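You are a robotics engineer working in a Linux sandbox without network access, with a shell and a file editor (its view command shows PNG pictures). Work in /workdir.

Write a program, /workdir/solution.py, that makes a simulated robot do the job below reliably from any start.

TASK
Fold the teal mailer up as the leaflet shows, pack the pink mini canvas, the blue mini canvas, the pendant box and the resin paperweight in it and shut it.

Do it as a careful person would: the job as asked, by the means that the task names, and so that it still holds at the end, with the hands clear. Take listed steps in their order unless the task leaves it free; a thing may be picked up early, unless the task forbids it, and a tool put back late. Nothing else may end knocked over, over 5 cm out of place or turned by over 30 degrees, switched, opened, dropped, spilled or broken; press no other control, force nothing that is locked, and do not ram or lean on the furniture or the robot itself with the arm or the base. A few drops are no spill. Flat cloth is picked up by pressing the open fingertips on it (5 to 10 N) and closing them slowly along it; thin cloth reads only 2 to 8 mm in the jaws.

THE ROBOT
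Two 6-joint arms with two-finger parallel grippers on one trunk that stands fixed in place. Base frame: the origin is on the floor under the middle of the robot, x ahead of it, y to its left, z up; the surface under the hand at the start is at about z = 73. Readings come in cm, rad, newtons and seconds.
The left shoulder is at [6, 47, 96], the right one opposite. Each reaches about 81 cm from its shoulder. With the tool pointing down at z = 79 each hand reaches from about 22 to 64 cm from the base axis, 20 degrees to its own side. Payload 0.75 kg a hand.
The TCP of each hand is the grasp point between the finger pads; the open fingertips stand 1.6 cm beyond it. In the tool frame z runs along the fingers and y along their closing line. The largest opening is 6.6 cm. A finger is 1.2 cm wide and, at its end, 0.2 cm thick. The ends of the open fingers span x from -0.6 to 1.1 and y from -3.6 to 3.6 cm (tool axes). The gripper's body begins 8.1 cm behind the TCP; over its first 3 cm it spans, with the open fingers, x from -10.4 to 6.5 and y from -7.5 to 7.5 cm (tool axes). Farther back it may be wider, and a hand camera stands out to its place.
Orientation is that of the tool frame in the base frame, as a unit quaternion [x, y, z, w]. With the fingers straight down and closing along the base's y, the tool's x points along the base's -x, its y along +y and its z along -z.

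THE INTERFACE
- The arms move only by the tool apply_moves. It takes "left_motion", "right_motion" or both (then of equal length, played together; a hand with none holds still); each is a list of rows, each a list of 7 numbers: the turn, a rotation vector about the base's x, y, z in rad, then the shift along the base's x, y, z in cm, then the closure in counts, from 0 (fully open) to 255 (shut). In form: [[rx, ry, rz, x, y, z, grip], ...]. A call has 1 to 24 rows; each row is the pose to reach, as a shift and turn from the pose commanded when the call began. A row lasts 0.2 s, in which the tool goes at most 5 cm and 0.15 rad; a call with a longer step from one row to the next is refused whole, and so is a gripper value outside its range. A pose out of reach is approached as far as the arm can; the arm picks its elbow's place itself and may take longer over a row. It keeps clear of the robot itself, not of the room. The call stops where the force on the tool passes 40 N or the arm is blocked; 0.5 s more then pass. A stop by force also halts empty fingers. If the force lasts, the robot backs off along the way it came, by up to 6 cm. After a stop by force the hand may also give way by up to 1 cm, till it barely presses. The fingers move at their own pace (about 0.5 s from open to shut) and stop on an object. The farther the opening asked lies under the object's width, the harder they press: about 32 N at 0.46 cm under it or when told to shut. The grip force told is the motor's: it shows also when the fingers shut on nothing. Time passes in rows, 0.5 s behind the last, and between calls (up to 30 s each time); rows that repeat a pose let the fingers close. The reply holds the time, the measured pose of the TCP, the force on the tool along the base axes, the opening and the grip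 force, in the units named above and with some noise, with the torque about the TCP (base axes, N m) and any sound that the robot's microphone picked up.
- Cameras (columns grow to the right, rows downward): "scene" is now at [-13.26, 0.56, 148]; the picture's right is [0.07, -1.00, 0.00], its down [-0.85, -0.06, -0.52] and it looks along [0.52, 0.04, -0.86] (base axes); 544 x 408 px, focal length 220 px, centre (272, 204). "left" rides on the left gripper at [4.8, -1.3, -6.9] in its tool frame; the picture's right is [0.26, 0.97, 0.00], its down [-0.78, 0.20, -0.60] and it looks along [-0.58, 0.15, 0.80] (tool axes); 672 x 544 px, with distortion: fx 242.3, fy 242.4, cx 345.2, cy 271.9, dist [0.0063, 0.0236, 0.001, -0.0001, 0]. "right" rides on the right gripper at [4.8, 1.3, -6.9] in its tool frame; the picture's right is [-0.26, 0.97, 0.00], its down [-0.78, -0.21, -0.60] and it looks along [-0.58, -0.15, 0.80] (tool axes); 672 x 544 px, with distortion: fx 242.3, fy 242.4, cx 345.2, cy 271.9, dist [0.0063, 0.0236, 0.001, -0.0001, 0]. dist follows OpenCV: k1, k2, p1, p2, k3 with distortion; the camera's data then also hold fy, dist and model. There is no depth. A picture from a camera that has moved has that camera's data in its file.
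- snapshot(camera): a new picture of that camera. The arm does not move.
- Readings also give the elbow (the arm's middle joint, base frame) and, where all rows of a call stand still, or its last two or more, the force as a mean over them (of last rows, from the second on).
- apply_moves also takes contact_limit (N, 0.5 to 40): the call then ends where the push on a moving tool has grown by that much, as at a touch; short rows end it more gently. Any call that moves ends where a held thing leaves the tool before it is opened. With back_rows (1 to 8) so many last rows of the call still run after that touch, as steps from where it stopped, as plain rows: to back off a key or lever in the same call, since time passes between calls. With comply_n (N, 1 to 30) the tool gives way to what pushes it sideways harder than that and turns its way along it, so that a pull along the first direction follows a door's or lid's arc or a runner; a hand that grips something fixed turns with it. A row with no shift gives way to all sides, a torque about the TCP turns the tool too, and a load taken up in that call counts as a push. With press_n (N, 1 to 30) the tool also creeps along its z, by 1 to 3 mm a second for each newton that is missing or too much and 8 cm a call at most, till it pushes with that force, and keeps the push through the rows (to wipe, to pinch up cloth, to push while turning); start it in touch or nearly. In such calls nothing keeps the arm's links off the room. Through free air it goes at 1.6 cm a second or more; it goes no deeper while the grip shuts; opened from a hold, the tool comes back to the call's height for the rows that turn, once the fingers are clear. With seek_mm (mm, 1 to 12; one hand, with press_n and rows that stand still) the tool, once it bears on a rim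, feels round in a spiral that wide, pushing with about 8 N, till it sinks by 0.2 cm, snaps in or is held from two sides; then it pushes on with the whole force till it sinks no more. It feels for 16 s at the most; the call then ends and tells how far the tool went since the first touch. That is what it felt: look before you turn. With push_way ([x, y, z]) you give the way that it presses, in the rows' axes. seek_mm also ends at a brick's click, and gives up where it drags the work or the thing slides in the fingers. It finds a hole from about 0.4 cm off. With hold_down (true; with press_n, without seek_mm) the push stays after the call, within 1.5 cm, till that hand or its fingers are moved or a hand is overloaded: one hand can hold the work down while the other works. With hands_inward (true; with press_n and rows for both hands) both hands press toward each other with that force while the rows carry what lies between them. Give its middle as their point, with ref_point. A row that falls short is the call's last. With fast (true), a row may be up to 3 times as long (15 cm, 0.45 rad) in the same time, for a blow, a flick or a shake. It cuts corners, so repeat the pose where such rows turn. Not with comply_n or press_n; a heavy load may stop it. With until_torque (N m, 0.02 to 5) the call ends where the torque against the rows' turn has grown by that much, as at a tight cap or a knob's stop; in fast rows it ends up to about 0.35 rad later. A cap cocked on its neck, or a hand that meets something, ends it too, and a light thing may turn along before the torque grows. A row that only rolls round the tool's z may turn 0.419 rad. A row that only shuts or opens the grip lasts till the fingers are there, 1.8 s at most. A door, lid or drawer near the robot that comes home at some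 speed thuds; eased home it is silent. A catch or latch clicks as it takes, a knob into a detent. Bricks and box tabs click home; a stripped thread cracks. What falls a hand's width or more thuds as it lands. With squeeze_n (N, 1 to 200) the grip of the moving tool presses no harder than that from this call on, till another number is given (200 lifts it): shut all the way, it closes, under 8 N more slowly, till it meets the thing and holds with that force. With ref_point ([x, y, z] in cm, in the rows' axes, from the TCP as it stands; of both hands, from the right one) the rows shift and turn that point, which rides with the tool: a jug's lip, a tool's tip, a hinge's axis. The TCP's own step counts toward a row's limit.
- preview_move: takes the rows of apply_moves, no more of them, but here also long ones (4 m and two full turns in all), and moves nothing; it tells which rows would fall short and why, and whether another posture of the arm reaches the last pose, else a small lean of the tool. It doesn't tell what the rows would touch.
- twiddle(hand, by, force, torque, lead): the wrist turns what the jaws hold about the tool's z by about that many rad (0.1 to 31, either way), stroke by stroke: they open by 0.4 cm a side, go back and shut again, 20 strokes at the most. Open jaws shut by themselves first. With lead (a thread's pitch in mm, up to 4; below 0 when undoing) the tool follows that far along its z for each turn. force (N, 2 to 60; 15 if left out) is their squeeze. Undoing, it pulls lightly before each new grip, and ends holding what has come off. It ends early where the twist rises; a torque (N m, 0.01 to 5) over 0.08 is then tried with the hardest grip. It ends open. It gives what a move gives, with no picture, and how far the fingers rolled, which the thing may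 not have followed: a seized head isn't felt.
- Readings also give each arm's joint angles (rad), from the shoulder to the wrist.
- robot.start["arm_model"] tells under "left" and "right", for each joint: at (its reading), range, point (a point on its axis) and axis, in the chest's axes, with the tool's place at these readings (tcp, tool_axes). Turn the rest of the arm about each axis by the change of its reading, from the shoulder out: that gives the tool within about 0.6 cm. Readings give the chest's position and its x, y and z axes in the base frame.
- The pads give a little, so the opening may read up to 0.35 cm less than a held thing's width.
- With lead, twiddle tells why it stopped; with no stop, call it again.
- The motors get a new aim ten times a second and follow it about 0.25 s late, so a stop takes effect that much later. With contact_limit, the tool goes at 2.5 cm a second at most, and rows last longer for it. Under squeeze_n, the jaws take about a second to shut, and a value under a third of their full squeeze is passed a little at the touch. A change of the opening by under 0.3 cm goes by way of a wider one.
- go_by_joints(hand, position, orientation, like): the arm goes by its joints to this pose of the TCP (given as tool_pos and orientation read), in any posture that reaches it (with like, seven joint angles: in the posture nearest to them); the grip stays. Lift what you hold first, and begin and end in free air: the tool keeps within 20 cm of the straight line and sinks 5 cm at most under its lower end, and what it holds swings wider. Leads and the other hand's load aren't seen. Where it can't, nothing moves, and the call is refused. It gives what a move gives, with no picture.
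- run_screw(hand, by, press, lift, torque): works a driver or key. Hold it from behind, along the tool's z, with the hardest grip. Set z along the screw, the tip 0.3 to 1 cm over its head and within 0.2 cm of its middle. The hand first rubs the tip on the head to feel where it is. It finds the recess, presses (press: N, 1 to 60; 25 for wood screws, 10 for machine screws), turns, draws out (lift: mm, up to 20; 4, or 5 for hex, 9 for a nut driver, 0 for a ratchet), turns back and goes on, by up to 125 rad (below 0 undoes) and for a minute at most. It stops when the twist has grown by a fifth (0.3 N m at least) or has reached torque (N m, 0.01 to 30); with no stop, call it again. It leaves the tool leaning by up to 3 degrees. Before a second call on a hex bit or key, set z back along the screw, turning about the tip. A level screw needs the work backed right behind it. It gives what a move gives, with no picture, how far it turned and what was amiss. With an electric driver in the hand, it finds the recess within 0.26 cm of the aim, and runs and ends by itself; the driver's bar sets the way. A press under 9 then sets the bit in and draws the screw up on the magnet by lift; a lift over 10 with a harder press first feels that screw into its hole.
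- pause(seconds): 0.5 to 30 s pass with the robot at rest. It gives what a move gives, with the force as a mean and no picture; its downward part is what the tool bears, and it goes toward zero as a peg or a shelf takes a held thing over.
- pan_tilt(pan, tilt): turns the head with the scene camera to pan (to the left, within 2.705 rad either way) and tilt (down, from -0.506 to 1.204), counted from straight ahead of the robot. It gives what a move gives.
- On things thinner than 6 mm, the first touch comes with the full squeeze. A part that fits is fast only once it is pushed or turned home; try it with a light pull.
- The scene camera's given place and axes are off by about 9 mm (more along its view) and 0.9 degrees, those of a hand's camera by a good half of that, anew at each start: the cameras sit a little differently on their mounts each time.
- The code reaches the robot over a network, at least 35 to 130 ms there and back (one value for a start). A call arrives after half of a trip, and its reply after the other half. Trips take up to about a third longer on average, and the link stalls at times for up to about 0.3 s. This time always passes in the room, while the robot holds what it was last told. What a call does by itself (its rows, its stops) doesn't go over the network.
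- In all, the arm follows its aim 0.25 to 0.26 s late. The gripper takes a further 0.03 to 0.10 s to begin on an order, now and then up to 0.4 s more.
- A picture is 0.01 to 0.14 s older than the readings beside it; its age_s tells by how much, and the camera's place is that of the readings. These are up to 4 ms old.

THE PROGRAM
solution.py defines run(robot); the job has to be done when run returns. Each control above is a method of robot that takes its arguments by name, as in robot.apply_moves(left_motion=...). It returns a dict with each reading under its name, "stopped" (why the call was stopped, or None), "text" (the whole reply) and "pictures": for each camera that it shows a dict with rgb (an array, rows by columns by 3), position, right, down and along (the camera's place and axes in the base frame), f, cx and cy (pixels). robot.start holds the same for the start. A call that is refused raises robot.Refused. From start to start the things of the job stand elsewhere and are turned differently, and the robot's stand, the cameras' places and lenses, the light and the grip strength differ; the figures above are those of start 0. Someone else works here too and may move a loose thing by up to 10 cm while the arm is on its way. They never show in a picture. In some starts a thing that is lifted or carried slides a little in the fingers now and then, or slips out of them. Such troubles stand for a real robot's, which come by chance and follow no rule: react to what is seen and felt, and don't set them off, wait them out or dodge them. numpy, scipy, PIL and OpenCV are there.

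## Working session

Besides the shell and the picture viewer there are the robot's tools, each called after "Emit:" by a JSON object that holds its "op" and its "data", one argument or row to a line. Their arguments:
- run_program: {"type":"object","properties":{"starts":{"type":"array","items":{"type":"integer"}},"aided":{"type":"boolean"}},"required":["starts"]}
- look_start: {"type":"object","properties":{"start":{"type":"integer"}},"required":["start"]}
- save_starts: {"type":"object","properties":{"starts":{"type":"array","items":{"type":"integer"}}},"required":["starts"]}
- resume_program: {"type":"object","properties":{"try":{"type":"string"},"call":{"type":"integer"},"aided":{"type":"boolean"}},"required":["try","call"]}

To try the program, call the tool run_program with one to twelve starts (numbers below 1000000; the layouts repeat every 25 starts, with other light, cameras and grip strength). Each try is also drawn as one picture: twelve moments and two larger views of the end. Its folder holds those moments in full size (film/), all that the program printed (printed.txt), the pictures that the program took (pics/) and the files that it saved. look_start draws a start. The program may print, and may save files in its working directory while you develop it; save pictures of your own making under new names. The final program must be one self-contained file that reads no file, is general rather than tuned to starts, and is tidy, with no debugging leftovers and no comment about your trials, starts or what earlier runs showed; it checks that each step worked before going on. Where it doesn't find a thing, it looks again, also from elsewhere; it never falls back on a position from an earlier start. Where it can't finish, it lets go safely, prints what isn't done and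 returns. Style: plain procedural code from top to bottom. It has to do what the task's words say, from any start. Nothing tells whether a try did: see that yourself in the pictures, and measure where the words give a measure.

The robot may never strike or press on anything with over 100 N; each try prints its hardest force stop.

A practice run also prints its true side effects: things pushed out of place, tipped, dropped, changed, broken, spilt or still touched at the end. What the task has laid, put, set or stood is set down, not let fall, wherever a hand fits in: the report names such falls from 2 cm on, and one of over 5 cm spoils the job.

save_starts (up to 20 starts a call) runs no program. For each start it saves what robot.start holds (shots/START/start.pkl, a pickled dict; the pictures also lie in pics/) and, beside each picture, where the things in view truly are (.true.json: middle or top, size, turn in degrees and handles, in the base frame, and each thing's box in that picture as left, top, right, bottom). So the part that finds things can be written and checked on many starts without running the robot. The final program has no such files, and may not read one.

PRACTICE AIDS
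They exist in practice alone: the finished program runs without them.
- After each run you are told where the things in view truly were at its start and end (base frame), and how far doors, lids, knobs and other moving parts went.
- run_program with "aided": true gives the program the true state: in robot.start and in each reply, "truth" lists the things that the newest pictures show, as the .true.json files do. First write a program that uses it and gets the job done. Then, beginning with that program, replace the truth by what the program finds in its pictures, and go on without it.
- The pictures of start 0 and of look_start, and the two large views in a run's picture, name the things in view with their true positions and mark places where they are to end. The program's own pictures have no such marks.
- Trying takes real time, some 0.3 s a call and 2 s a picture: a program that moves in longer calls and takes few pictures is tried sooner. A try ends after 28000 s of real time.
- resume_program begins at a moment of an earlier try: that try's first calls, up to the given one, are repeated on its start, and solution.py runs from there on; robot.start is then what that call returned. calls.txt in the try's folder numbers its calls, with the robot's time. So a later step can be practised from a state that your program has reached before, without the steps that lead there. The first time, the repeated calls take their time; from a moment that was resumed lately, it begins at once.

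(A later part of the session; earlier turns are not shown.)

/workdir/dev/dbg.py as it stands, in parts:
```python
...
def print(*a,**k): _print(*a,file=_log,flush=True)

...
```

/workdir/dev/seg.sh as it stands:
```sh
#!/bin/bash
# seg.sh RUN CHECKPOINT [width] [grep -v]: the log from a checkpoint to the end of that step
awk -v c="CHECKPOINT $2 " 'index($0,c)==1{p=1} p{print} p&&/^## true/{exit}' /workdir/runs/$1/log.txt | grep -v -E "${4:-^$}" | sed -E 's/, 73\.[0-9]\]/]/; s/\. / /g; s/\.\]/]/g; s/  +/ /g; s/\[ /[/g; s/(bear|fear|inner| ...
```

View /workdir/dev/m.png

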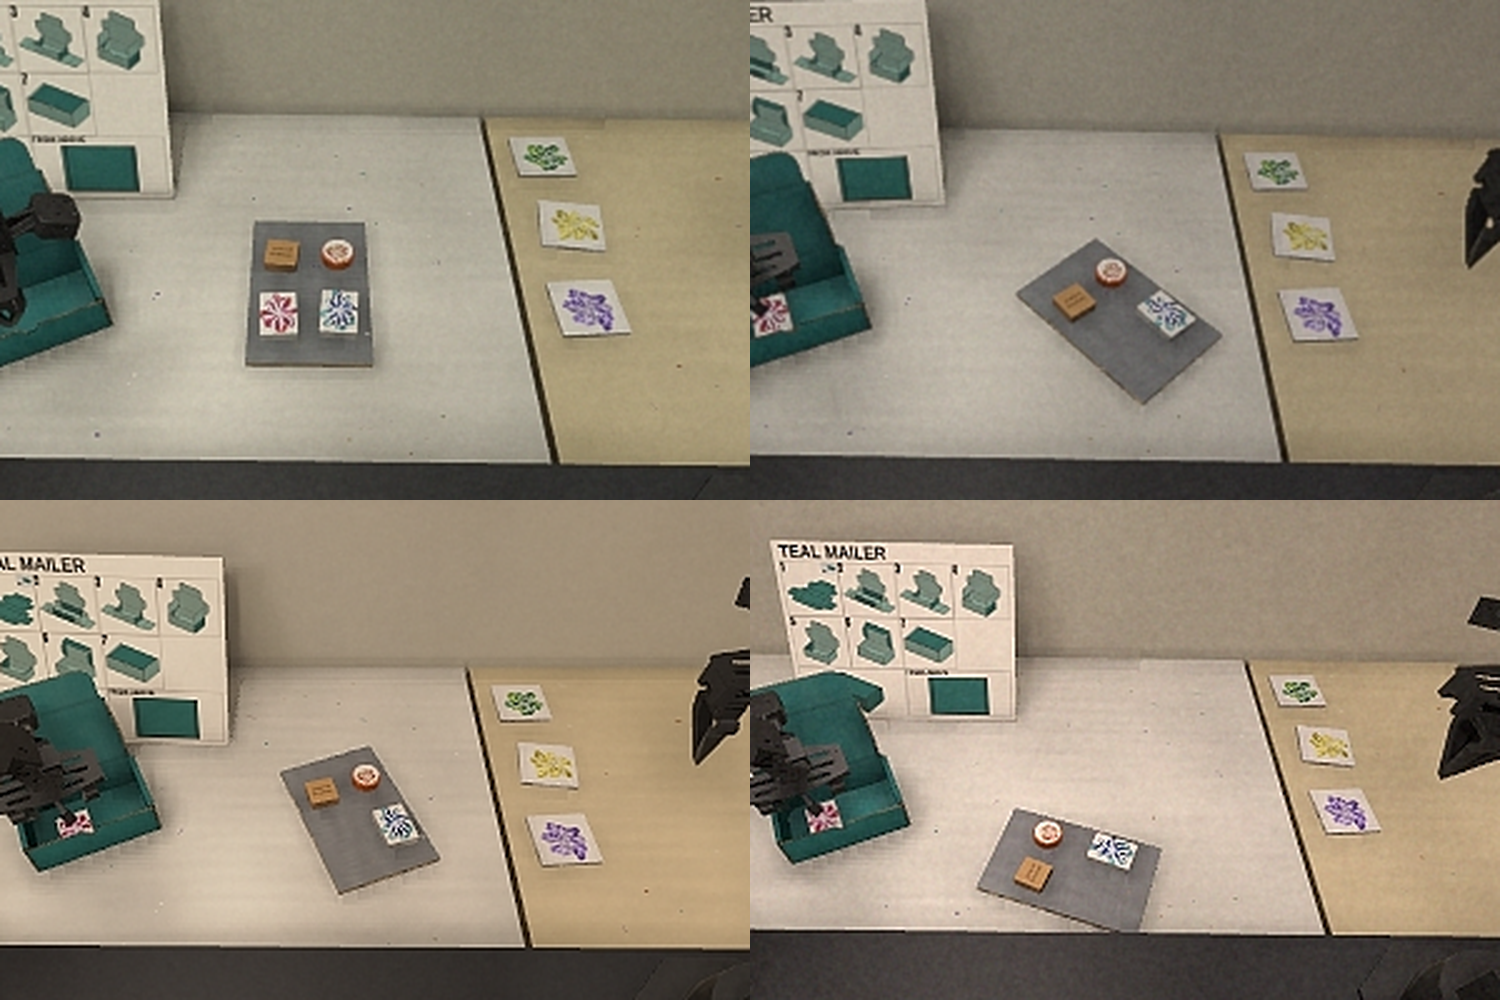

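```bash
cd /workdir/dev; for s in 8 13 21 12; do echo "=== $s"; ./seg.sh 085_start$s shut_lid0 230 "station|come_to|park|CHECK"; done
```

```text
=== 8
640 look80 l ok 152/163 err [-0.22 -0.58] 0.5 lid2(1) tuck43(45) tw[-0.4 1.5 -0.9] sh[0 0.1 -0.5] 0.2s
 square hand 0.5 head 2.4 err [0.01 -0.69]
 642 t1255 shut_lid<go_on l [0.1 7.4 21.2] e0.3 F[17 2 0] w3.29 | [44.3, 34.2] y-30 t0 back87 bearL90 front89 innerR98 outerL90 topL80 tuck45 wingL85 wingR85
643 look81 l ok 114/129 err [0.06 -0.93] 1.6 lid2(1) tuck43(45) tw[0.1 0.8 -0.5] sh[-0 0 -0.4] 0.2s
 644 t1256 settle<shut_lid l [-0.2 6.9 19.8] e0.2 F[1 1 3] w3.29 | [44.3, 34.2] y-30 t0 back87 front89 innerR98 outerL90 topL80 tuck45 wingL85 wingR85
 645 t1257 settle<shut_lid l [0 7 19.7] e0.2 F[-6 0 -3] w3.29 | [44.3, 34.2] y-30 t0 back87 front89 innerR98 outerL90 topL80 tuck45 wingL85 wingR85
 647 t1268 shut_lid<go_on l [-0.3 -3.1 7.7] e0.6 F[-10 8 4] w4.83 | [44.7, 34.2] y-31 t0 back91 front89 innerR98 lid67 outerL90 topL80 tuck85 wingL88 wingR88
 648 t1272 shut_lid<go_on l [-0.2 -4.6 5.5] e0.8 F[-0 -0 12] w6.57 | [44.9, 34.3] y-31 t0 back91 front89 innerR98 lid86 outerL90 topL80 tuck42 wingL89 wingR89
 650 t1288 lift_off<shut_lid l [-0.3 -4.7 6.6] e0.7 F[-2 1 -6] w6.57 | [44.8, 34.3] y-31 t0 back91 front89 innerR98 lid79 outerL90 topL80 tuck41 wingL89 wingR89
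 651 t1289 lift_off<shut_lid l [-0.2 -4.7 14.5] e0.1 F[-1 0 -8] w6.55 | [44.8, 34.3] y-31 t0 back91 front89 innerR98 lid55 outerL90 topL80 tuck44 wingL88 wingR88
 652 t1295 travel<shut_lid l [0 -13.8 15.7] e0.6 F[1 -2 6] w6.55 | [44.8, 34.3] y-31 t0 back91 front89 innerR98 lid55 outerL90 topL80 tuck44 wingL88 wingR88
653 look82 l ok 126/168 err [-0.52 1.05] 2.5 lid57(55) tw[2.3 0.3 -0.7] sh[0 -0.1 0 ] 0.3s
> 653 find_mailer
 658 t1309 travel<find_mailer l [4.6 2.8 24.9] e0.5 F[-11 4 -4] w6.55 | [44.8, 34.3] y-31 t0 back91 fearR90 front89 innerL99 innerR98 lid55 outerL90 topL80 topR81 tuck44 wingL88 wingR88
659 look83 l ok 74/149 err [-0.48 -0.03] -178.8 lid-4(55) tuck58(44) tw[-1.2 -0.5 0.1] sh[0 0 0.1] 2.3s
 square hand -178.8 head 178.9 err [-0.52 -0.18]
< 659 find_mailer -> True t1309 wall1592 M[44.28 34.12] 148 
## 659 shut_lid -> False t1309 wall1592 M[44.28 34.12] 148 back90 bearL90 bearR90 fearL90 fearR90 front87 innerL98 innerR98 lid-4 outerL90 outerR90 topL82 topR82 tuck58 wingL85 wingR84
## true back91 bearL90 bearR90 fearL90 fearR90 front89 innerL99 innerR98 lid55 outerL90 outerR90 topL80 topR81 tuck44 wingL88 wingR88
=== 13
663 look81 l ok 162/171 err [-0.43 -0.75] -0.2 lid1(1) tuck43(46) tw[0.5 2.2 -0.6] sh[-0 0.1 -0.4] 0.2s
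 square hand -0.2 head 3.1 err [-0.03 -0.93]
 665 t1218 shut_lid<go_on l [0 7.7 20.9] e0.2 F[4 -0 5] w3.30 | [44.4, 34.4] y-31 t0 back87 bearL90 innerR98 outerL90 topL86 topR81 tuck46 wingL85 wingR85
666 look82 l ok 108/120 err [0.18 -1.14] 1.7 lid2(1) tuck43(46) tw[0.4 0.8 -0.6] sh[-0 0 -0.3] 0.2s
 667 t1219 settle<shut_lid l [-0.1 7.3 20.1] e0.2 F[3 1 5] w3.30 | [44.4, 34.4] y-31 t0 back87 front86 innerR98 outerL90 topL86 topR81 tuck46 wingL85 wingR85
 668 t1220 settle<shut_lid l [0 7.1 19.9] e0.1 F[1 1 4] w3.30 | [44.4, 34.4] y-31 t0 back87 front86 innerR98 outerL90 topL86 topR81 tuck46 wingL85 wingR85
 670 t1230 shut_lid<go_on l [-0.4 -3.1 7.7] e0.7 F[-9 8 4] w4.70 | [45.0, 35.0] y-32 t0 back91 front86 innerR98 lid69 outerL90 topL86 topR81 tuck75 wingL88 wingR88
 671 t1234 shut_lid<go_on l [-0.3 -4.6 5.6] e0.9 F[-2 0 14] w6.59 | [45.0, 35.1] y-32 t0 back91 front86 innerR98 lid86 outerL90 topL86 topR81 tuck31 wingL89 wingR89
 673 t1250 lift_off<shut_lid l [-0.3 -4.7 6.6] e0.6 F[-1 1 -6] w6.59 | [45.0, 35.1] y-32 t0 back91 front86 innerR98 lid80 outerL90 topL86 topR81 tuck40 wingL89 wingR89
 674 t1251 lift_off<shut_lid l [-0.2 -4.7 14.4] e0.2 F[-0 2 -8] w6.59 | [45.0, 35.1] y-32 t0 back91 front86 innerR98 lid55 outerL90 topL86 topR81 tuck41 wingL88 wingR88
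 675 t1257 travel<shut_lid l [-0.1 -13.9 15.8] e0.5 F[2 -3 4] w6.59 | [45.0, 35.1] y-32 t0 back91 front86 innerR98 lid55 outerL90 topL86 topR81 tuck41 wingL88 wingR88
676 look83 l ok 119/164 err [-0.77 1.18] 3.9 lid57(55) tw[1.4 -1 -1.3] sh[0 -0 0] 2.1s
> 676 find_mailer
 681 t1272 travel<find_mailer l [4.6 2.9 24.6] e0.8 F[-12 4 -3] w6.59 | [45.0, 35.1] y-32 t0 back91 fearL90 front86 innerL93 lid55 outerL90 topL86 topR81 tuck41 wingL88 wingR88
682 look84 l ok 87/142 err [-0.13 -0.5 ] -177.7 lid-6(55) tuck40(41) tw[-1.1 -0.4 0.1] sh[0 0 0.1] 2.0s
 square hand -177.7 head -179.8 err [-0.17 -0.55]
< 682 find_mailer -> True t1272 wall1583 M[44.83 34.55] 148 
## 682 shut_lid -> False t1272 wall1583 M[44.83 34.55] 148 back90 bearL90 bearR90 fearL90 fearR90 front87 innerL98 innerR98 lid-6 outerL90 outerR90 topL82 topR82 tuck40 wingL85 wingR82
## true back91 bearL90 bearR90 fearL90 fearR90 front86 innerL93 innerR98 lid55 outerL90 outerR90 topL86 topR81 tuck41 wingL88 wingR88
=== 21
615 look77 l ok 148/154 err [-0.37 -0.83] 0.2 lid2(1) tuck43(46) tw[1 1.2 -0.4] sh[-0 0.1 -0.3] 0.2s
 square hand 0.2 head 0.7 err [-0.31 -0.86]
 617 t1124 shut_lid<go_on l [-0.1 7.9 21.1] e0.2 F[18 2 1] w3.28 | [44.5, 34.5] y-31 t0 back87 bearL90 innerR98 outerL90 topL86 topR81 tuck46 wingL85 wingR85
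618 look78 l ok 106/123 err [-0.01 -1.21] 0.4 lid2(1) tuck44(46) tw[1.1 0.1 0.1] sh[-0 0 -0.2] 0.2s
 619 t1125 settle<shut_lid l [-0.1 7.3 19.9] e0.1 F[2 1 5] w3.28 | [44.5, 34.5] y-31 t0 back87 front86 innerR98 outerL90 topL86 topR81 tuck46 wingL85 wingR85
 621 t1136 shut_lid<go_on l [-0 -3.3 7.6] e0.5 F[-6 5 4] w4.75 | [44.9, 34.8] y-32 t0 back91 front86 innerR99 lid70 outerL90 topL86 topR80 tuck76 wingL88 wingR88
 622 t1139 shut_lid<go_on l [-0 -4.8 5.6] e0.8 F[-1 1 17] w6.57 | [44.9, 34.8] y-32 t0 back91 front86 innerR99 lid86 outerL90 topL86 topR80 tuck28 wingL89 wingR89
 624 t1156 lift_off<shut_lid l [-0.1 -4.9 6.2] e0.4 F[-0 1 -8] w6.57 | [44.8, 34.8] y-32 t0 back91 front86 innerR99 lid83 outerL90 topL86 topR80 tuck37 wingL89 wingR89
 625 t1157 lift_off<shut_lid l [0.2 -5 14.2] e0.3 F[-0 -0 -7] w6.55 | [44.8, 34.8] y-32 t0 back91 front86 innerR99 lid55 outerL90 topL86 topR80 tuck40 wingL88 wingR88
 626 t1162 travel<shut_lid l [-0.2 -13.8 16 ] e0.6 F[2 -2 4] w6.55 | [44.8, 34.8] y-32 t0 back91 front86 innerR99 lid55 outerL90 topL86 topR80 tuck40 wingL88 wingR88
627 look79 l ok 119/159 err [-0.29 0.42] 0.7 lid57(55) tw[1.1 0.1 -0.1] sh[-0 -0.1 0.1] 0.4s
> 627 find_mailer
 632 t1176 travel<find_mailer l [4.7 2.7 24.6] e0.8 F[-10 4 -2] w6.55 | [44.8, 34.8] y-32 t0 back91 fearL90 front86 innerL93 lid55 outerL90 topL86 tuck40 wingL88 wingR88
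633 look80 l ok 96/138 err [-2.26 -3.68] -178.9 lid71(55) tuck52(40) tw[-0.5 -0 -0.2] sh[0 0 0] 2.3s
 square hand -178.9 head -178.0 err [-2.18 -3.64]
< 633 find_mailer -> True t1176 wall1507 M[42.62 31.16] 150 
## 633 shut_lid -> False t1176 wall1507 M[42.62 31.16] 150 back90 bearL90 bearR90 fearL90 fearR90 front87 innerL98 innerR98 lid71 outerL90 outerR90 topL82 topR82 tuck52 wingL85 wingR86
## true back91 bearL90 bearR90 fearL90 fearR90 front86 innerL93 innerR99 lid55 outerL90 outerR90 topL86 topR80 tuck40 wingL88 wingR88
=== 12
563 look69 l ok 155/168 err [-0.24 -0.56] 0.1 lid1(0) tuck44(46) tw[2 0.6 -0.2] sh[0 0 -0.2] 0.2s
 square hand 0.1 head 2.5 err [0.03 -0.71]
 565 t1116 shut_lid<go_on l [0 7.7 21.1] e0.2 F[16 2 -0] w3.37 | [44.1, 35.9] y-29 t0 back87 bearL90 innerR100 outerL90 topL80 topR79 tuck46 wingL83 wingR85
566 look70 l ok 130/141 err [-0.14 -0.65] 1.5 lid1(0) tuck44(46) tw[1.4 0.5 -0.5] sh[0 -0 -0.1] 0.2s
 567 t1117 settle<shut_lid l [-0 7.1 20.1] e0.2 F[16 2 -0] w3.37 | [44.1, 35.9] y-29 t0 back87 front91 innerR100 outerL90 topL80 topR79 tuck46 wingL83 wingR85
 568 t1118 settle<shut_lid l [0 7 19.7] e0.2 F[-4 -0 3] w3.37 | [44.1, 35.9] y-29 t0 back87 front91 innerR100 outerL90 topL80 topR79 tuck46 wingL83 wingR85
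 570 t1128 shut_lid<go_on l [-0.3 -3 7.9] e0.7 F[-4 4 5] w4.72 | [44.2, 35.5] y-31 t0 back91 front91 innerR100 lid62 outerL90 topL95 topR79 tuck112 wingL88 wingR88
 571 t1132 shut_lid<go_on l [-0.1 -4.7 5.3] e0.5 F[1 -2 8] w6.53 | [44.2, 35.3] y-31 t0 back91 front89 innerR100 lid89 outerL90 topL95 topR79 tuck91 wingL88 wingR89
 573 t1149 lift_off<shut_lid l [-0.3 -4.8 6.4] e0.5 F[-1 1 -8] w6.57 | [44.1, 35.4] y-31 t0 back91 front89 innerR100 lid91 outerL90 topL95 topR79 tuck89 wingL88 wingR89
 574 t1150 lift_off<shut_lid l [-0.1 -4.8 14.5] e0.1 F[1 1 -8] w6.57 | [44.1, 35.4] y-31 t0 back91 front89 innerR100 lid91 outerL90 topL95 topR79 tuck89 wingL88 wingR89
 575 t1155 travel<shut_lid l [-0.1 -13.7 15.7] e0.7 F[2 -1 4] w6.57 | [44.1, 35.4] y-31 t0 back91 front89 innerR100 lid91 outerL90 topL95 topR79 tuck89 wingL88 wingR89
576 look71 l ok 172/191 err [-0.47 0.22] 1.7 lid135(91) tw[-1.7 -2.2 0.1] sh[0 -0 0] 0.4s
## 576 shut_lid -> True t1155 wall1399 M[43.63 35.62] -29 back90 bearL90 bearR90 fearL90 fearR90 front87 innerL98 innerR98 lid135 outerL90 outerR90 topL82 topR82 tuck90 wingL84 wingR85
## true back91 bearL90 bearR90 fearL90 fearR90 front89 innerL99 innerR100 lid91 outerL90 outerR90 topL95 topR79 tuck89 wingL88 wingR89
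```

```bash
cd /workdir/dev; for s in 5 20; do for k in 0 1; do echo "=== $s $k"; ./seg.sh 085_start$s shut_lid$k 230 "station|come_to|park|CHECK|drag|carry|^##"; done; done
```

```text
=== 5 0
731 look89 l ok 142/153 err [0.02 0.42] 0.2 lid-1(1) tuck52(54) tw[0.5 -1.2 0.8] sh[0 -0.1 0.5] 0.2s
 square hand 0.2 head 0.7 err [0.07 0.39]
 733 t1409 shut_lid<go_on l [0.3 6.8 21.1] e0.6 F[18 2 0] w3.78 | [43.5, 36.2] y-30 t0 back86 bearL90 innerR96 outerR90 topL85 topR83 tuck54 wingL82 wingR85
734 look90 l ok 118/129 err [0.13 0.69] 0.4 lid-0(1) tuck52(54) tw[-0.1 -0.8 0.2] sh[-0 -0 0.4] 0.2s
 735 t1410 settle<shut_lid l [-0.1 5.7 19.3] e0.4 F[3 1 4] w3.78 | [43.5, 36.2] y-30 t0 back86 bearL90 innerR96 outerR90 topL85 topR83 tuck54 wingL82 wingR85
 736 t1411 settle<shut_lid l [-0.1 5.9 19.5] e0.2 F[-13 -1 -2] w3.78 | [43.5, 36.2] y-30 t0 back86 bearL90 innerR96 outerR90 topL85 topR83 tuck54 wingL82 wingR85
 738 t1421 shut_lid<go_on l [0.3 -2 8.9] e2.0 F[-0 6 18] w5.15 | [43.1, 35.6] y-30 t0 back91 front91 innerR96 lid38 outerL90 topL95 topR83 tuck68 wingL86 wingR86
 739 t1421 lift_off<shut_lid l [-0.1 -2.9 9 ] e0.7 F[3 0 -7] w6.59 | [42.0, 34.4] y-30 t0 back91 front91 innerR96 lid25 outerL90 outerR90 topL95 topR83 tuck70 wingL82 wingR85
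 740 t1423 lift_off<shut_lid l [-0.4 -3 16.9] e0.4 F[-0 -0 -7] w6.59 | [41.7, 34.1] y-30 t0 back91 bearL90 front91 innerR96 lid16 outerL90 topL95 topR83 tuck70 wingL82 wingR85
 741 t1428 travel<shut_lid l [0.4 -13.8 16 ] e0.6 F[1 -3 4] w6.59 | [41.7, 34.0] y-29 t0 back91 front91 innerR96 lid11 outerL90 outerR90 topL95 topR83 tuck58 wingL82 wingR85
742 look91 l ok 103/126 err [0.3 -1.19] -3.4 lid14(11) tw[-2.8 -1.3 2.8] sh[0 0 0.1] 2.1s
> 742 find_mailer
 747 t1444 travel<find_mailer l [-4.5 -2.6 24.6] e0.8 F[-9 4 -2] w6.59 | [41.7, 34.0] y-29 t0 back91 front91 innerL85 lid11 outerL90 topL95 topR83 tuck58 wingL82 wingR85
748 look92 l ok 157/213 err [0.7 1.14] -1.1 lid19(11) tuck56(58) tw[-2 1.2 -0.2] sh[0 -0 -0.5] 0.3s
 square hand -1.1 head 0.8 err [0.65 1.23]
< 748 find_mailer -> True t1444 wall1791 M[42.35 35.23] -28 
=== 5 1
750 look93 l ok 109/171 err [0.48 0.72] 0.9 lid16(11) tuck56(58) tw[-0.4 0.1 0.1] sh[0 0 -0.1] 1.2s
 square hand 0.9 head -0.4 err [0.45 0.74]
 752 t1449 shut_lid<go_on l [-0.3 2 19.9] e0.3 F[2 -1 6] w4.00 | [41.7, 34.0] y-29 t0 back91 front91 innerL85 innerR96 lid11 topL95 topR83 tuck58 wingL82 wingR85
753 look94 l ok 109/122 err [0.31 0.54] 0.1 lid16(11) tuck57(58) tw[-0.1 -0 0.1] sh[0 0 -0] 0.2s
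 754 t1450 settle<shut_lid l [-0 1.6 18.7] e0.1 F[2 1 6] w4.00 | [41.7, 34.0] y-29 t0 back91 front91 innerR96 lid11 outerR90 topL95 topR83 tuck58 wingL82 wingR85
 756 t1458 shut_lid<go_on l [-0.2 -3.2 7.7] e0.5 F[-7 5 6] w4.77 | [41.5, 34.4] y-30 t0 back91 front91 innerR96 lid62 outerR90 topL95 topR83 tuck124 wingL88 wingR88
 757 t1462 shut_lid<go_on l [-0.2 -4.8 5.3] e0.5 F[1 -2 13] w6.59 | [41.3, 34.1] y-30 t0 back91 front89 innerR96 lid91 outerR90 topL95 topR83 tuck88 wingL88 wingR89
 759 t1478 lift_off<shut_lid l [-0.4 -4.8 6.4] e0.5 F[-2 1 -7] w6.59 | [41.2, 34.2] y-30 t0 back91 front89 innerR96 lid91 outerR90 topL95 topR83 tuck88 wingL88 wingR89
 760 t1479 lift_off<shut_lid l [-0 -4.7 13.9] e0.6 F[-1 0 -8] w6.59 | [41.2, 34.2] y-30 t0 back91 front89 innerR96 lid91 outerR90 topL95 topR83 tuck88 wingL88 wingR89
 762 t1485 travel<shut_lid l [-0.2 -13.9 16 ] e0.4 F[1 -3 4] w6.59 | [41.2, 34.2] y-30 t0 front89 innerR96 lid91 outerL90 outerR90 topL95 topR83 tuck88 wingL88 wingR89
763 look95 l ok 153/170 err [0.07 -0.88] -0.6 lid90(91) tw[-3.3 -2.1 1.4] sh[0 0.1 -0 ] 0.4s
=== 20 0
678 look79 l ok 113/125 err [-0.03 0.05] -0.2 lid-3(1) tuck52(50) tw[-0.7 -2.1 1 ] sh[0 -0.1 0.3] 0.2s
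 square hand -0.2 head 0.7 err [0.07 -0.02]
 680 t1243 shut_lid<go_on l [-0.1 7.4 20.8] e0.2 F[18 2 0] w3.80 | [44.3, 35.1] y-27 t0 back85 bearL90 innerR100 outerR90 topL80 topR79 tuck50 wingL80 wingR86
681 look80 l ok 102/114 err [-0.06 0.58] 0.2 lid-1(1) tuck47(50) tw[-1.6 -1.3 0.3] sh[0 -0 0.2] 0.2s
 682 t1244 settle<shut_lid l [-0.1 6.6 19.7] e0.2 F[18 2 2] w3.80 | [44.3, 35.1] y-27 t0 back85 innerR100 outerL90 outerR90 topL80 topR79 tuck50 wingL80 wingR86
 683 t1245 settle<shut_lid l [0 6.4 19.8] e0.1 F[-1 1 -6] w3.80 | [44.3, 35.1] y-27 t0 back85 innerR100 outerL90 outerR90 topL80 topR79 tuck50 wingL80 wingR86
 685 t1255 shut_lid<go_on l [0.1 -2.6 8 ] e0.9 F[-5 7 7] w4.81 | [42.0, 31.4] y-27 t0 back91 front88 innerR101 lid29 outerL90 topL95 topR78 tuck85 wingL80 wingR86
 STOP 686 stopped in row 15 (left hand): the force on the tool passed its limit at 42 N (the readings are from after the stop); the commande
 686 t1259 shut_lid<go_on l [0.6 -4.1 8.2] e3.5 F[-1 -1 3] w6.40 | [41.8, 30.1] y-27 t0 back91 front88 innerR101 lid17 outerR90 topL95 topR78 tuck88 wingL80 wingR86
 687 t1260 lift_off<shut_lid l [0.4 -4.1 9.2] e0.3 F[-1 0 -7] w6.58 | [41.6, 30.1] y-27 t0 back91 front88 innerR101 lid15 outerR90 topL94 topR78 tuck69 wingL80 wingR86
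 688 t1261 lift_off<shut_lid l [0.6 -4.2 17.3] e0.2 F[-1 2 -9] w6.58 | [41.6, 30.1] y-27 t0 back91 front88 innerR101 lid11 outerR90 topL94 topR78 tuck62 wingL80 wingR86
 689 t1266 travel<shut_lid l [0 -13.7 15.8] e0.7 F[2 -4 5] w6.58 | [41.6, 30.0] y-27 t0 front87 innerR101 lid10 outerL90 outerR90 topL94 topR78 tuck56 wingL80 wingR86
690 look81 l ok 69/102 err [0.65 -0.43] -1.5 lid13(10) tw[-1.6 2.7 1.5] sh[0 0 -0.4] 1.9s
> 690 find_mailer
 695 t1282 travel<find_mailer l [-5 -2.5 24.6] e0.8 F[-11 7 -3] w6.58 | [41.6, 30.0] y-27 t0 fearL90 front87 innerL86 lid10 outerL90 topL94 topR78 tuck56 wingL80 wingR86
696 look82 l ok 121/171 err [0.39 0.32] -0.4 lid14(10) tuck55(56) tw[1.4 0 -0.1] sh[0 0 -0.1] 0.4s
 square hand -0.4 head 0.2 err [0.4 0.36]
< 696 find_mailer -> True t1282 wall1590 M[42 30.36] -27 
=== 20 1
698 look83 l ok 111/119 err [0.2 0.36] 0.0 lid14(10) tuck54(56) tw[-0.6 -1.5 0.1] sh[0 0 0.1] 0.2s
 square hand 0.0 head 1.3 err [0.25 0.33]
 700 t1286 shut_lid<go_on l [0.1 2.6 20.2] e0.2 F[4 -0 7] w3.87 | [41.6, 30.0] y-27 t0 back91 front87 innerR101 lid10 outerL90 outerR90 topL94 tuck56 wingL80 wingR86
701 look84 l ok 84/97 err [-0.12 0.38] 0.6 lid13(10) tuck52(56) tw[-0.3 -0.9 -0.1] sh[0 -0 0] 0.2s
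 702 t1287 settle<shut_lid l [0 2.4 19.1] e0.1 F[3 -1 6] w3.87 | [41.6, 30.0] y-27 t0 back91 front87 innerR101 lid10 outerL90 outerR90 topL94 tuck56 wingL80 wingR86
 704 t1296 shut_lid<go_on l [-0.2 -2.7 7.7] e0.7 F[-7 11 6] w4.75 | [39.1, 25.8] y-27 t0 back91 front87 innerR101 lid27 outerL90 outerR90 topL95 tuck88 wingL78 wingR86
 STOP 705 stopped in row 15 (left hand): the force on the tool passed its limit at 40 N (the readings are from after the stop); the commande
 705 t1299 shut_lid<go_on l [0.4 -4.3 8 ] e3.3 F[-4 2 4] w6.36 | [38.9, 24.6] y-27 t0 back91 front87 innerR101 lid17 outerL90 outerR90 topL95 tuck88 wingL78 wingR86
 706 t1300 lift_off<shut_lid l [0.2 -4.2 9.1] e0.3 F[-1 1 -8] w6.59 | [38.8, 24.6] y-27 t0 back91 front87 innerR101 lid15 outerL90 outerR90 topL95 tuck70 wingL78 wingR86
 707 t1302 lift_off<shut_lid l [0.4 -4.3 16.8] e0.4 F[-2 0 -8] w6.59 | [38.8, 24.6] y-27 t0 back91 front87 innerR101 lid10 outerL90 outerR90 topL95 tuck64 wingL78 wingR86
 708 t1307 travel<shut_lid l [-0.1 -14 16 ] e0.6 F[2 -5 4] w6.59 | [38.7, 24.5] y-27 t0 back91 front87 innerR101 lid11 outerL90 outerR90 topL95 tuck57 wingL78 wingR86
709 look85 l ok 67/96 err [0.52 -0.27] -0.5 lid14(11) tw[-1.9 2.4 2.1] sh[0 0 -0.4] 2.1s
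> 709 find_mailer
 714 t1323 travel<find_mailer l [-4.8 -2.6 24.9] e0.6 F[-4 6 -2] w6.59 | [38.7, 24.5] y-27 t0 fearL90 front87 innerL85 lid11 outerL90 topL95 topR78 tuck57 wingL78 wingR86
715 look86 l ok 116/164 err [0.48 0.49] 0.6 lid14(11) tuck56(57) tw[1.3 0.4 -0 ] sh[0 0 -0.1] 0.3s
 square hand 0.6 head 0.3 err [0.47 0.47]
< 715 find_mailer -> True t1323 wall1638 M[39.17 24.97] -27 
```

```bash
cd /workdir/dev; for s in 1 3 5 7 8 9 10 12 13 14 20 21; do for w in R L; do ./seg.sh 085_start$s fold_wing_${w}0 400 | grep -E "crease_flap<fold_wing|pinch<crease_flap" | python3 -c "
import sys,re
o=[]
for l in sys.stdin:
    m=re.search(r'\] e([\d.]+) F.*w([\d.]+) \| \[(.*?)\] y(-?\d+) t(\d+)',l)
    if not m: continue
    g=lambda k:(re.search(k+r'(-?\d+)',l) or [0,'-'])[1]
    o.append(f\"e{m[1]} w{m[2]} y{m[4]} t{m[5]} b{g('back')} l{g('lid')} W{g('wing$w')}\")
print('$s$w',' | '.join(o[1:4]+o[-1:]))"; done; done; ./seg.sh 085_start20 fold_wing_L0 200 "station|drag|carry|park" | tail -28
```

```text
1R e0.2 w0.19 y95 t1 b- l- W- | e3.0 w0.25 y94 t0 b85 l-8 W144 | e1.1 w0.22 y101 t16 b- l14 W112 | e0.9 w4.03 y93 t2 b- l- W91
1L e0.1 w0.19 y-86 t0 b- l- W2 | e2.2 w0.19 y-77 t0 b- l-5 W139 | e1.6 w0.19 y-77 t0 b- l-7 W93 | e0.9 w4.00 y-77 t0 b84 l- W83
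3R e0.3 w0.21 y91 t2 b- l- W- | e10.7 w0.30 y83 t4 b- l- W81 | e0.8 w0.37 y83 t3 b- l- W84 | e12.6 w3.98 y93 t3 b87 l- W-
3L 
5R e0.2 w0.19 y93 t0 b- l- W- | e0.5 w0.19 y91 t2 b- l- W142 | e0.5 w0.19 y94 t3 b- l- W101 | e0.6 w4.00 y94 t3 b- l- W85
5L e0.4 w0.19 y-85 t0 b- l- W-2 | e1.6 w0.19 y-79 t1 b- l-5 W137 | e1.4 w0.19 y-76 t1 b- l-5 W88 | e0.4 w4.00 y-76 t0 b86 l- W82
7R e0.1 w0.17 y96 t1 b- l- W- | e1.4 w0.20 y91 t1 b86 l- W142 | e0.6 w0.17 y96 t1 b- l- W102 | e3.2 w3.99 y95 t1 b- l- W86
7L e0.1 w0.17 y-88 t0 b- l- W- | e0.8 w0.20 y-81 t1 b- l-7 W142 | e0.8 w0.20 y-83 t1 b- l-6 W97 | e0.2 w3.99 y-83 t0 b- l- W85
8R e0.1 w0.18 y95 t1 b- l- W- | e0.9 w0.20 y89 t1 b87 l- W142 | e0.7 w0.20 y92 t1 b- l- W98 | e5.2 w4.00 y95 t2 b- l- W85
8L e0.1 w0.18 y-86 t0 b- l- W- | e0.7 w0.20 y-82 t5 b- l-6 W142 | e0.6 w0.20 y-83 t5 b- l-3 W98 | e0.3 w3.99 y-83 t3 b- l- W85
9R e0.2 w0.17 y95 t1 b- l- W- | e0.6 w0.17 y92 t1 b86 l- W142 | e0.4 w0.19 y93 t1 b- l- W97 | e1.7 w3.99 y93 t1 b- l- W85
9L e0.2 w0.17 y-86 t0 b- l- W- | e0.5 w0.19 y-16 t3 b86 l7 W73 | e0.6 w0.17 y-14 t3 b86 l2 W25 | e0.2 w3.97 y-14 t0 b86 l- W34
10R e0.2 w0.18 y94 t1 b- l- W- | e0.8 w0.18 y88 t2 b86 l- W141 | e0.6 w0.21 y90 t1 b- l- W96 | e3.4 w4.00 y91 t2 b- l- W85
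10L e0.2 w0.18 y-87 t0 b- l- W- | e0.7 w0.18 y-75 t4 b- l- W134 | e0.6 w0.18 y-75 t4 b- l- W87 | e0.3 w3.98 y-76 t0 b- l- W80
12R e0.1 w0.17 y95 t1 b- l- W- | e0.6 w0.17 y92 t2 b85 l- W142 | e0.5 w0.17 y93 t2 b- l- W98 | e1.0 w3.99 y93 t2 b- l- W85
12L e0.2 w0.17 y-85 t0 b- l- W- | e0.7 w0.20 y-80 t3 b- l-3 W139 | e0.6 w0.20 y-77 t3 b- l-3 W90 | e0.5 w3.99 y-77 t0 b84 l- W83
13R e0.1 w0.19 y99 t1 b- l- W- | e1.1 w0.19 y93 t1 b88 l- W142 | e0.6 w0.22 y96 t1 b- l- W100 | e5.7 w4.03 y96 t2 b- l- W85
13L e0.1 w0.19 y-87 t0 b- l- W- | e0.9 w0.26 y-85 t5 b- l-4 W142 | e0.6 w0.19 y-85 t4 b- l- W99 | e0.3 w4.00 y-85 t3 b- l- W85
14R e0.1 w0.20 y94 t1 b- l- W-2 | e1.4 w0.20 y94 t1 b86 l-2 W144 | e0.4 w0.20 y97 t3 b- l2 W105 | e0.7 w3.99 y95 t1 b- l- W86
14L e0.3 w0.20 y-88 t0 b- l- W-2 | e1.4 w0.20 y-82 t0 b- l-3 W140 | e0.8 w0.20 y-81 t0 b- l-2 W92 | e0.5 w3.99 y-81 t0 b85 l-2 W84
20R e0.2 w0.18 y94 t1 b- l- W- | e1.6 w0.20 y91 t1 b86 l- W143 | e0.6 w0.18 y95 t1 b- l- W103 | e1.7 w3.98 y93 t1 b- l- W86
20L e0.1 w0.18 y-86 t0 b- l-2 W-2 | e2.2 w0.21 y-77 t3 b- l-12 W133 | e0.9 w0.23 y-73 t2 b85 l-10 W86 | e0.1 w4.04 y-77 t0 b85 l- W80
21R e0.1 w0.19 y94 t2 b- l- W- | e1.0 w0.19 y90 t3 b86 l- W142 | e0.5 w0.19 y91 t2 b- l- W98 | e5.1 w3.99 y92 t2 b- l- W85
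21L e0.1 w0.19 y-89 t0 b- l- W- | e1.1 w0.23 y-86 t4 b- l-6 W142 | e0.8 w0.19 y-87 t3 b- l-3 W98 | e0.5 w3.99 y-87 t0 b- l- W85
 459 t901 pin_down<fold_wing r [13 -5 10.1] e0.4 F[-5 -11 6] w0.00 | [42.7, 25.4] y-87 t0 fearL90 fearR90 front88 innerL99 innerR100 outerL90 outerR90 topL80 topR79 wingR86
460 look58 r ok 100/148 err [0.2 -0.02] -1.8 tw[-0.8 1.9 1.4] sh[-1.3 0.8 0 ] 1.3s
 461 t904 pin_down<fold_wing r [7.8 -2.1 8 ] e0.5 F[-9 -16 7] w0.00 | [42.7, 25.4] y-87 t0 fearL90 fearR90 front88 innerL99 innerR100 outerL90 outerR90 topL80 topR79 wingR86
 462 t904 settle<pin_down r [7.8 -2 8.1] e0.4 F[-2 -2 -8] w0.00 | [42.7, 25.4] y-87 t0 fearL90 fearR90 front88 innerL99 innerR100 outerL90 outerR90 topL80 topR79 wingR86
 463 t905 settle<pin_down r [7.7 -1.9 8.7] e0.2 F[10 19 -9] w0.00 | [42.7, 25.4] y-87 t0 fearL90 fearR90 front88 innerL99 innerR100 outerL90 outerR90 topL80 topR79 wingR86
 464 t907 pin_down<fold_wing r [7.6 -2.2 6.9] e1.2 F[-8 -13 9] w0.00 | [42.7, 25.5] y-87 t0 fearL90 fearR90 front88 innerL99 innerR100 outerL90 outerR90 topL80 topR79 wingR86
< 464 pin_down -> True t907 wall1112 M[42.9 25.38] -89 
> 464 crease_flap_wingL 147 100 24
> 464 come_to
 465 t908 travel<come_to l [-1.9 -6.3 29.4] e0.3 F[-0 1 -8] w4.46 | [42.7, 25.5] y-87 t0 back86 fearR90 front88 innerR100 outerR90 topL80 topR79 wingR86
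 joints 466 left [-17 16 0 92 -124 -86 57] -> [-17 16 0 93 -124 -85 57] t 908.3 912.4
 467 t914 travel<come_to l [-16.8 7.1 15.1] e0.7 F[-12 -4 3] w6.57 | [42.7, 25.5] y-87 t0 back86 fearR90 front88 innerR100 outerR90 topL80 topR79 wingR86
468 look59 l ok 92/120 err [-1.7 -2.28] -1.5 lid-2(0) wingL0(-0) tw[-0.8 -3.3 -2.9] sh[0.1 0.1 0 ] 0.2s
 square hand -1.5 head -1.9 err [-1.81 -2.23]
< 469 come_to -> True t914 wall1125 M[40.89 23.27] -89 
 470 t916 crease_flap<fold_wing l [-11.4 7.4 12.7] e0.2 F[4 2 4] w4.46 | [42.7, 25.5] y-87 t0 bearR90 fearR90 front88 innerR100 outerR90 topL80 topR79 wingR86
 471 t917 settle<pinch l [-11.3 7.6 12.7] e0.1 F[-13 -2 3] w4.46 | [42.7, 25.5] y-87 t0 bearR90 fearR90 front88 innerR100 outerR90 topL80 topR79 wingR86
 472 t918 pinch<crease_flap l [-11.4 7.7 12.8] e0.1 F[15 0 -3] w0.18 | [42.5, 25.5] y-86 t0 bearR90 fearR90 front88 innerR100 lid-2 outerR90 topL80 topR79 wingL-2 wingR86
 474 t927 crease_flap<fold_wing l [-7.7 7.4 14.2] e2.2 F[-9 21 10] w0.21 | [41.5, 22.3] y-77 t3 bearR91 fearR90 front88 innerR100 lid-12 outerR90 topR79 tuck-12 wingL133 wingR86
 476 t954 crease_flap<fold_wing l [-8 5.4 13.9] e0.9 F[9 -11 -3] w0.23 | [40.9, 21.9] y-73 t2 back85 bearR90 fearR90 front88 innerR100 lid-10 outerR90 topR79 wingL86 wingR86
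 477 t956 unpinch<crease_flap l [-8.3 5.4 13.8] e0.9 F[9 -7 -5] w4.04 | [41.5, 21.7] y-77 t0 bearR90 fearR90 front88 innerR100 outerR90 topL80 topR79 wingL80 wingR86
 478 t956 crease_flap<fold_wing l [-7.2 -0.3 17.6] e0.1 F[9 -8 -4] w4.04 | [41.5, 21.7] y-77 t0 back85 bearR90 fearR90 front88 innerR100 outerR90 topR79 wingL80 wingR86
< 478 crease_flap_wingL -> True t956 wall1176 M[40.89 23.27] -89 
 479 t958 unpin<fold_wing r [7.7 -1.9 8.7] e0.3 F[9 16 -8] w0.00 | [41.0, 21.2] y-77 t0 bearR90 fearR90 front88 innerR100 outerR90 topL80 topR79 wingL80 wingR86
 480 t960 unpin<fold_wing r [19.8 -9.3 15.1] e0.9 F[1 -1 -7] w0.00 | [41.0, 21.2] y-77 t0 bearL90 fearR90 front88 innerL99 outerL90 topL80 topR79 wingL80
482 look60 l ok 35/52 err [-1.48 -0.38] -8.3 lid0(-1) wingL84(80) tw[-0.4 2.7 2.7] sh[0 0.1 -0.2] 1.3s
## 482 fold_wing_L -> True t964 wall1187 M[39.52 20.82] -85 back83 bearL90 bearR90 fearL90 fearR90 front87 innerL98 innerR98 outerL90 outerR90 topL82 topR82 wingL84 wingR86
## true back85 bearL90 bearR90 fearL90 fearR90 front88 innerL99 innerR100 outerL90 outerR90 topL80 topR79 wingL80 wingR86
```

```bash
cd /workdir/dev; ./seg.sh 085_start3 fold_wing_R0 200 "station|drag|carry|park" | tail -32;  ./seg.sh 085_start3 fold_wing_R1 200 "station|drag|carry|park" | tail -22
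```

```text
 637 t1130 unpinch<leave_flap l [-2.4 -6 2.7] e0.7 F[-10 7 3] w4.49 | [41.1, 27.4] y95 t0 back87 bearL90 fearL90 front87 innerL95 innerR101 outerL90 outerR90 topL84 topR78
 638 t1131 leave_flap<leave_front l [-2.4 -6.7 8.9] e0.4 F[-2 3 -7] w4.49 | [41.1, 27.4] y95 t0 back87 bearL90 fearL90 front87 innerL95 innerR101 outerL90 topL84 topR78
639 look66 l ok 52/82 err [-0.43 -1.56] -1.6 tw[-1.4 0.2 0.3] sh[0 0 -0] 1.1s
> 639 hold_lid_L
 642 t1146 travel<hold_lid r [-17.3 7.1 16.6] e0.6 F[-3 -5 4] w6.60 | [41.1, 27.4] y95 t0 back87 bearL90 fearL90 front87 innerL95 outerL90 topL84 topR78
 643 t1146 settle<hold_lid r [-17.3 6.6 16.1] e0.4 F[-8 -13 3] w6.60 | [41.1, 27.4] y95 t0 back87 bearL90 fearL90 front87 innerL95 outerL90 topL84 topR78
 644 t1147 settle<hold_lid r [-17.1 6.6 16.2] e0.2 F[-2 -5 -3] w6.60 | [41.1, 27.4] y95 t0 back87 bearL90 fearL90 front87 innerL95 outerL90 topL84 topR78
645 look67 r ok 142/231 err [-0.43 -1.56] -1.6 lid2(0) back87(87) tw[2 -3.1 0.2] sh[-1.2 -1.2 0.3] 1.4s
 646 t1150 hold_lid<fold_wing r [-8.9 6.4 12.3] e0.4 F[-10 -16 5] w6.60 | [41.1, 27.4] y95 t0 back87 fearL90 front87 innerL95 outerL90 topL84 topR78
 647 t1151 settle<pinch r [-8.8 6 12.6] e0.3 F[-0 -2 -7] w6.60 | [41.1, 27.4] y95 t0 back87 fearL90 front87 innerL95 outerL90 topL84 topR78
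 648 t1152 settle<pinch r [-8.9 6.3 12.5] e0.2 F[11 17 -10] w6.60 | [41.1, 27.4] y95 t0 back87 fearL90 front87 innerL95 outerL90 topL84 topR78
 649 t1153 pinch<hold_lid r [-8.9 6.4 12.7] e0.2 F[13 18 -3] w0.23 | [41.1, 27.4] y95 t1 back87 fearL90 front87 innerL95 outerL90 topL84 topR78
< 649 hold_lid_L -> True t1153 wall1524 M[40.67 25.84] 93 
> 649 crease_flap_wingR 147 100 24
> 649 come_to
 651 t1161 travel<come_to l [16.4 6.3 16.9] e1.2 F[3 2 4] w6.58 | [41.0, 27.3] y95 t1 back87 fearL90 innerL95 outerL90 topL84 topR78
652 look68 l ok 94/171 err [3.06 1.05] -0.6 lid2(1) wingR0(0) tw[-1.7 -1 -1.9] sh[-0 -0 0.3] 1.4s
 square hand -0.6 head -1.2 err [2.93 0.97]
< 653 come_to -> True t1161 wall1541 M[43.93 28.27] 94 
 654 t1164 crease_flap<fold_wing l [11.3 6.3 12.7] e0.2 F[3 2 4] w4.49 | [41.0, 27.3] y95 t2 bearL90 fearR90 innerL95 innerR101 outerL90 outerR90 topL84 topR78
 655 t1165 pinch<crease_flap l [11.2 6.5 12.8] e0.3 F[-8 -6 -1] w0.21 | [41.4, 27.0] y91 t2 bearL90 innerL95 innerR101 outerL90 outerR90 topL84 topR78 wingL2
 TEXT 657 ['left hand out of reach, approached as far as the arm can: row 2 (row 2: joint 5 at its end (1 is at the shoulder); short by 0.3 cm and 0.052 rad)']
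 657 t1172 crease_flap<fold_wing l [7.7 3.9 12.5] e10.7 F[-21 -1 5] w0.30 | [41.7, 26.5] y83 t4 bearL90 fearR90 innerL95 innerR101 outerL90 outerR90 topL84 topR78 wingL10 wingR81
 659 t1200 crease_flap<fold_wing l [7.7 3.7 12.4] e0.8 F[22 -16 -4] w0.37 | [42.0, 26.2] y83 t3 bearL90 fearR90 innerL95 innerR101 outerL90 outerR90 topL84 topR78 wingL10 wingR84
 660 t1202 unpinch<crease_flap l [9 3.3 12.3] e1.1 F[19 -5 -5] w3.98 | [41.1, 27.0] y93 t3 bearL90 fearR90 innerL95 innerR101 outerL90 outerR90 topL84 topR78 wingR59
 661 t1204 crease_flap<fold_wing l [2.2 -11 17 ] e12.6 F[-14 2 -0] w3.98 | [41.1, 27.0] y93 t3 back87 bearL90 fearL90 fearR90 front87 innerL95 outerL90 topL84
< 661 crease_flap_wingR -> False t1204 wall1594 M[43.93 28.27] 94 
 662 t1205 unpinch<leave_lid r [-11 9.9 13.7] e1.0 F[2 2 -4] w6.58 | [41.2, 27.2] y92 t0 back87 bearL90 fearL90 fearR90 front87 innerL95 outerL90 topL84
 663 t1207 leave_lid<fold_wing r [-23.7 9.8 24.1] e0.3 F[6 8 -5] w6.58 | [41.2, 27.2] y92 t0 fearL90 fearR90 front87 innerR101 outerR90 topL84 topR78 wingR59
665 look69 l ok 95/102 err [0.47 0.67] -1.1 lid2(0) wingR100(59) tw[-4.1 2.4 -4.1] sh[0.1 0 -0.2] 0.3s
## 665 fold_wing_R -> False t1212 wall1602 M[41.67 27.87] 91 back87 bearL90 bearR90 fearL90 fearR90 front87 innerL98 innerR98 lid2 outerL90 outerR90 topL82 topR82 wingR100
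## true back87 bearL90 bearR90 fearL90 fearR90 front87 innerL95 innerR101 outerL90 outerR90 topL84 topR78 wingR59
CHECKPOINT fold_wing_R1 665 t 1212.2
> 665 hold_lid_L
 666 t1218 travel<hold_lid r [-17.5 6.5 14.7] e1.8 F[-8 -13 5] w6.58 | [41.2, 27.2] y92 t0 back87 fearL90 fearR90 front87 innerL95 innerR101 outerL90 topL84 topR78
 667 t1219 settle<hold_lid r [-17 6.2 15.9] e0.5 F[-1 -0 -7] w6.58 | [41.2, 27.2] y92 t0 fearL90 fearR90 front87 innerL95 innerR101 outerL90 topL84 topR78 wingR59
 668 t1219 settle<hold_lid r [-17 6.4 16.6] e0.2 F[12 13 -7] w6.58 | [41.2, 27.2] y92 t0 fearL90 fearR90 front87 innerL95 innerR101 outerL90 topL84 topR78 wingR59
669 look70 r ok 155/211 err [0.47 0.66] -1.1 lid0(0) back87 tw[-0.1 -1.1 1.3] sh[-0.2 1.1 -0.2] 0.2s
 670 t1221 hold_lid<fold_wing r [-9.2 6.6 12.7] e0.4 F[-8 -15 5] w6.58 | [41.2, 27.2] y92 t0 back87 fearL90 fearR90 front87 innerL95 innerR101 outerL90 topL84 topR78
 671 t1222 settle<pinch r [-8.8 6.5 12.7] e0.1 F[-11 -15 5] w6.58 | [41.2, 27.2] y92 t0 back87 fearL90 fearR90 front87 innerL95 outerL90 topL84 topR78 wingR59
 672 t1223 pinch<hold_lid r [-8.9 6.4 12.5] e0.2 F[5 6 -1] w0.21 | [41.3, 27.2] y93 t0 back87 fearL90 fearR90 front87 innerL95 outerL90 topL84 topR78 wingR59
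< 672 hold_lid_L -> True t1223 wall1611 M[41.67 27.86] 91 
> 672 crease_flap_wingR 147 100 24
> 672 come_to
< 672 come_to -> False t1223 wall1611 M[41.67 27.86] 91 
< 672 crease_flap_wingR -> False t1223 wall1611 M[41.67 27.86] 91 
 673 t1225 unpinch<leave_lid r [-8.9 6.3 12.5] e0.3 F[10 15 -10] w6.60 | [41.4, 27.3] y93 t0 back87 fearL90 fearR90 front87 innerL95 outerL90 topL84 topR78 wingR59
 674 t1226 leave_lid<fold_wing r [-21.1 6.4 24.5] e1.3 F[10 12 -4] w6.60 | [41.4, 27.3] y93 t0 fearL90 fearR90 front87 innerL95 innerR101 outerR90 topL84 topR78 wingR59
676 look71 l ok 96/103 err [0.35 0.75] -1.7 wingR52(59) lid0(1) tw[-0.1 0.2 -0 ] sh[-0 -0 -0] 0.4s
## 676 fold_wing_R -> False t1232 wall1619 M[41.75 28.05] 91 back87 bearL90 bearR90 fearL90 fearR90 front87 innerL98 innerR98 outerL90 outerR90 topL82 topR82 wingR52
## true back87 bearL90 bearR90 fearL90 fearR90 front87 innerL95 innerR101 outerL90 outerR90 topL84 topR78 wingR59
```

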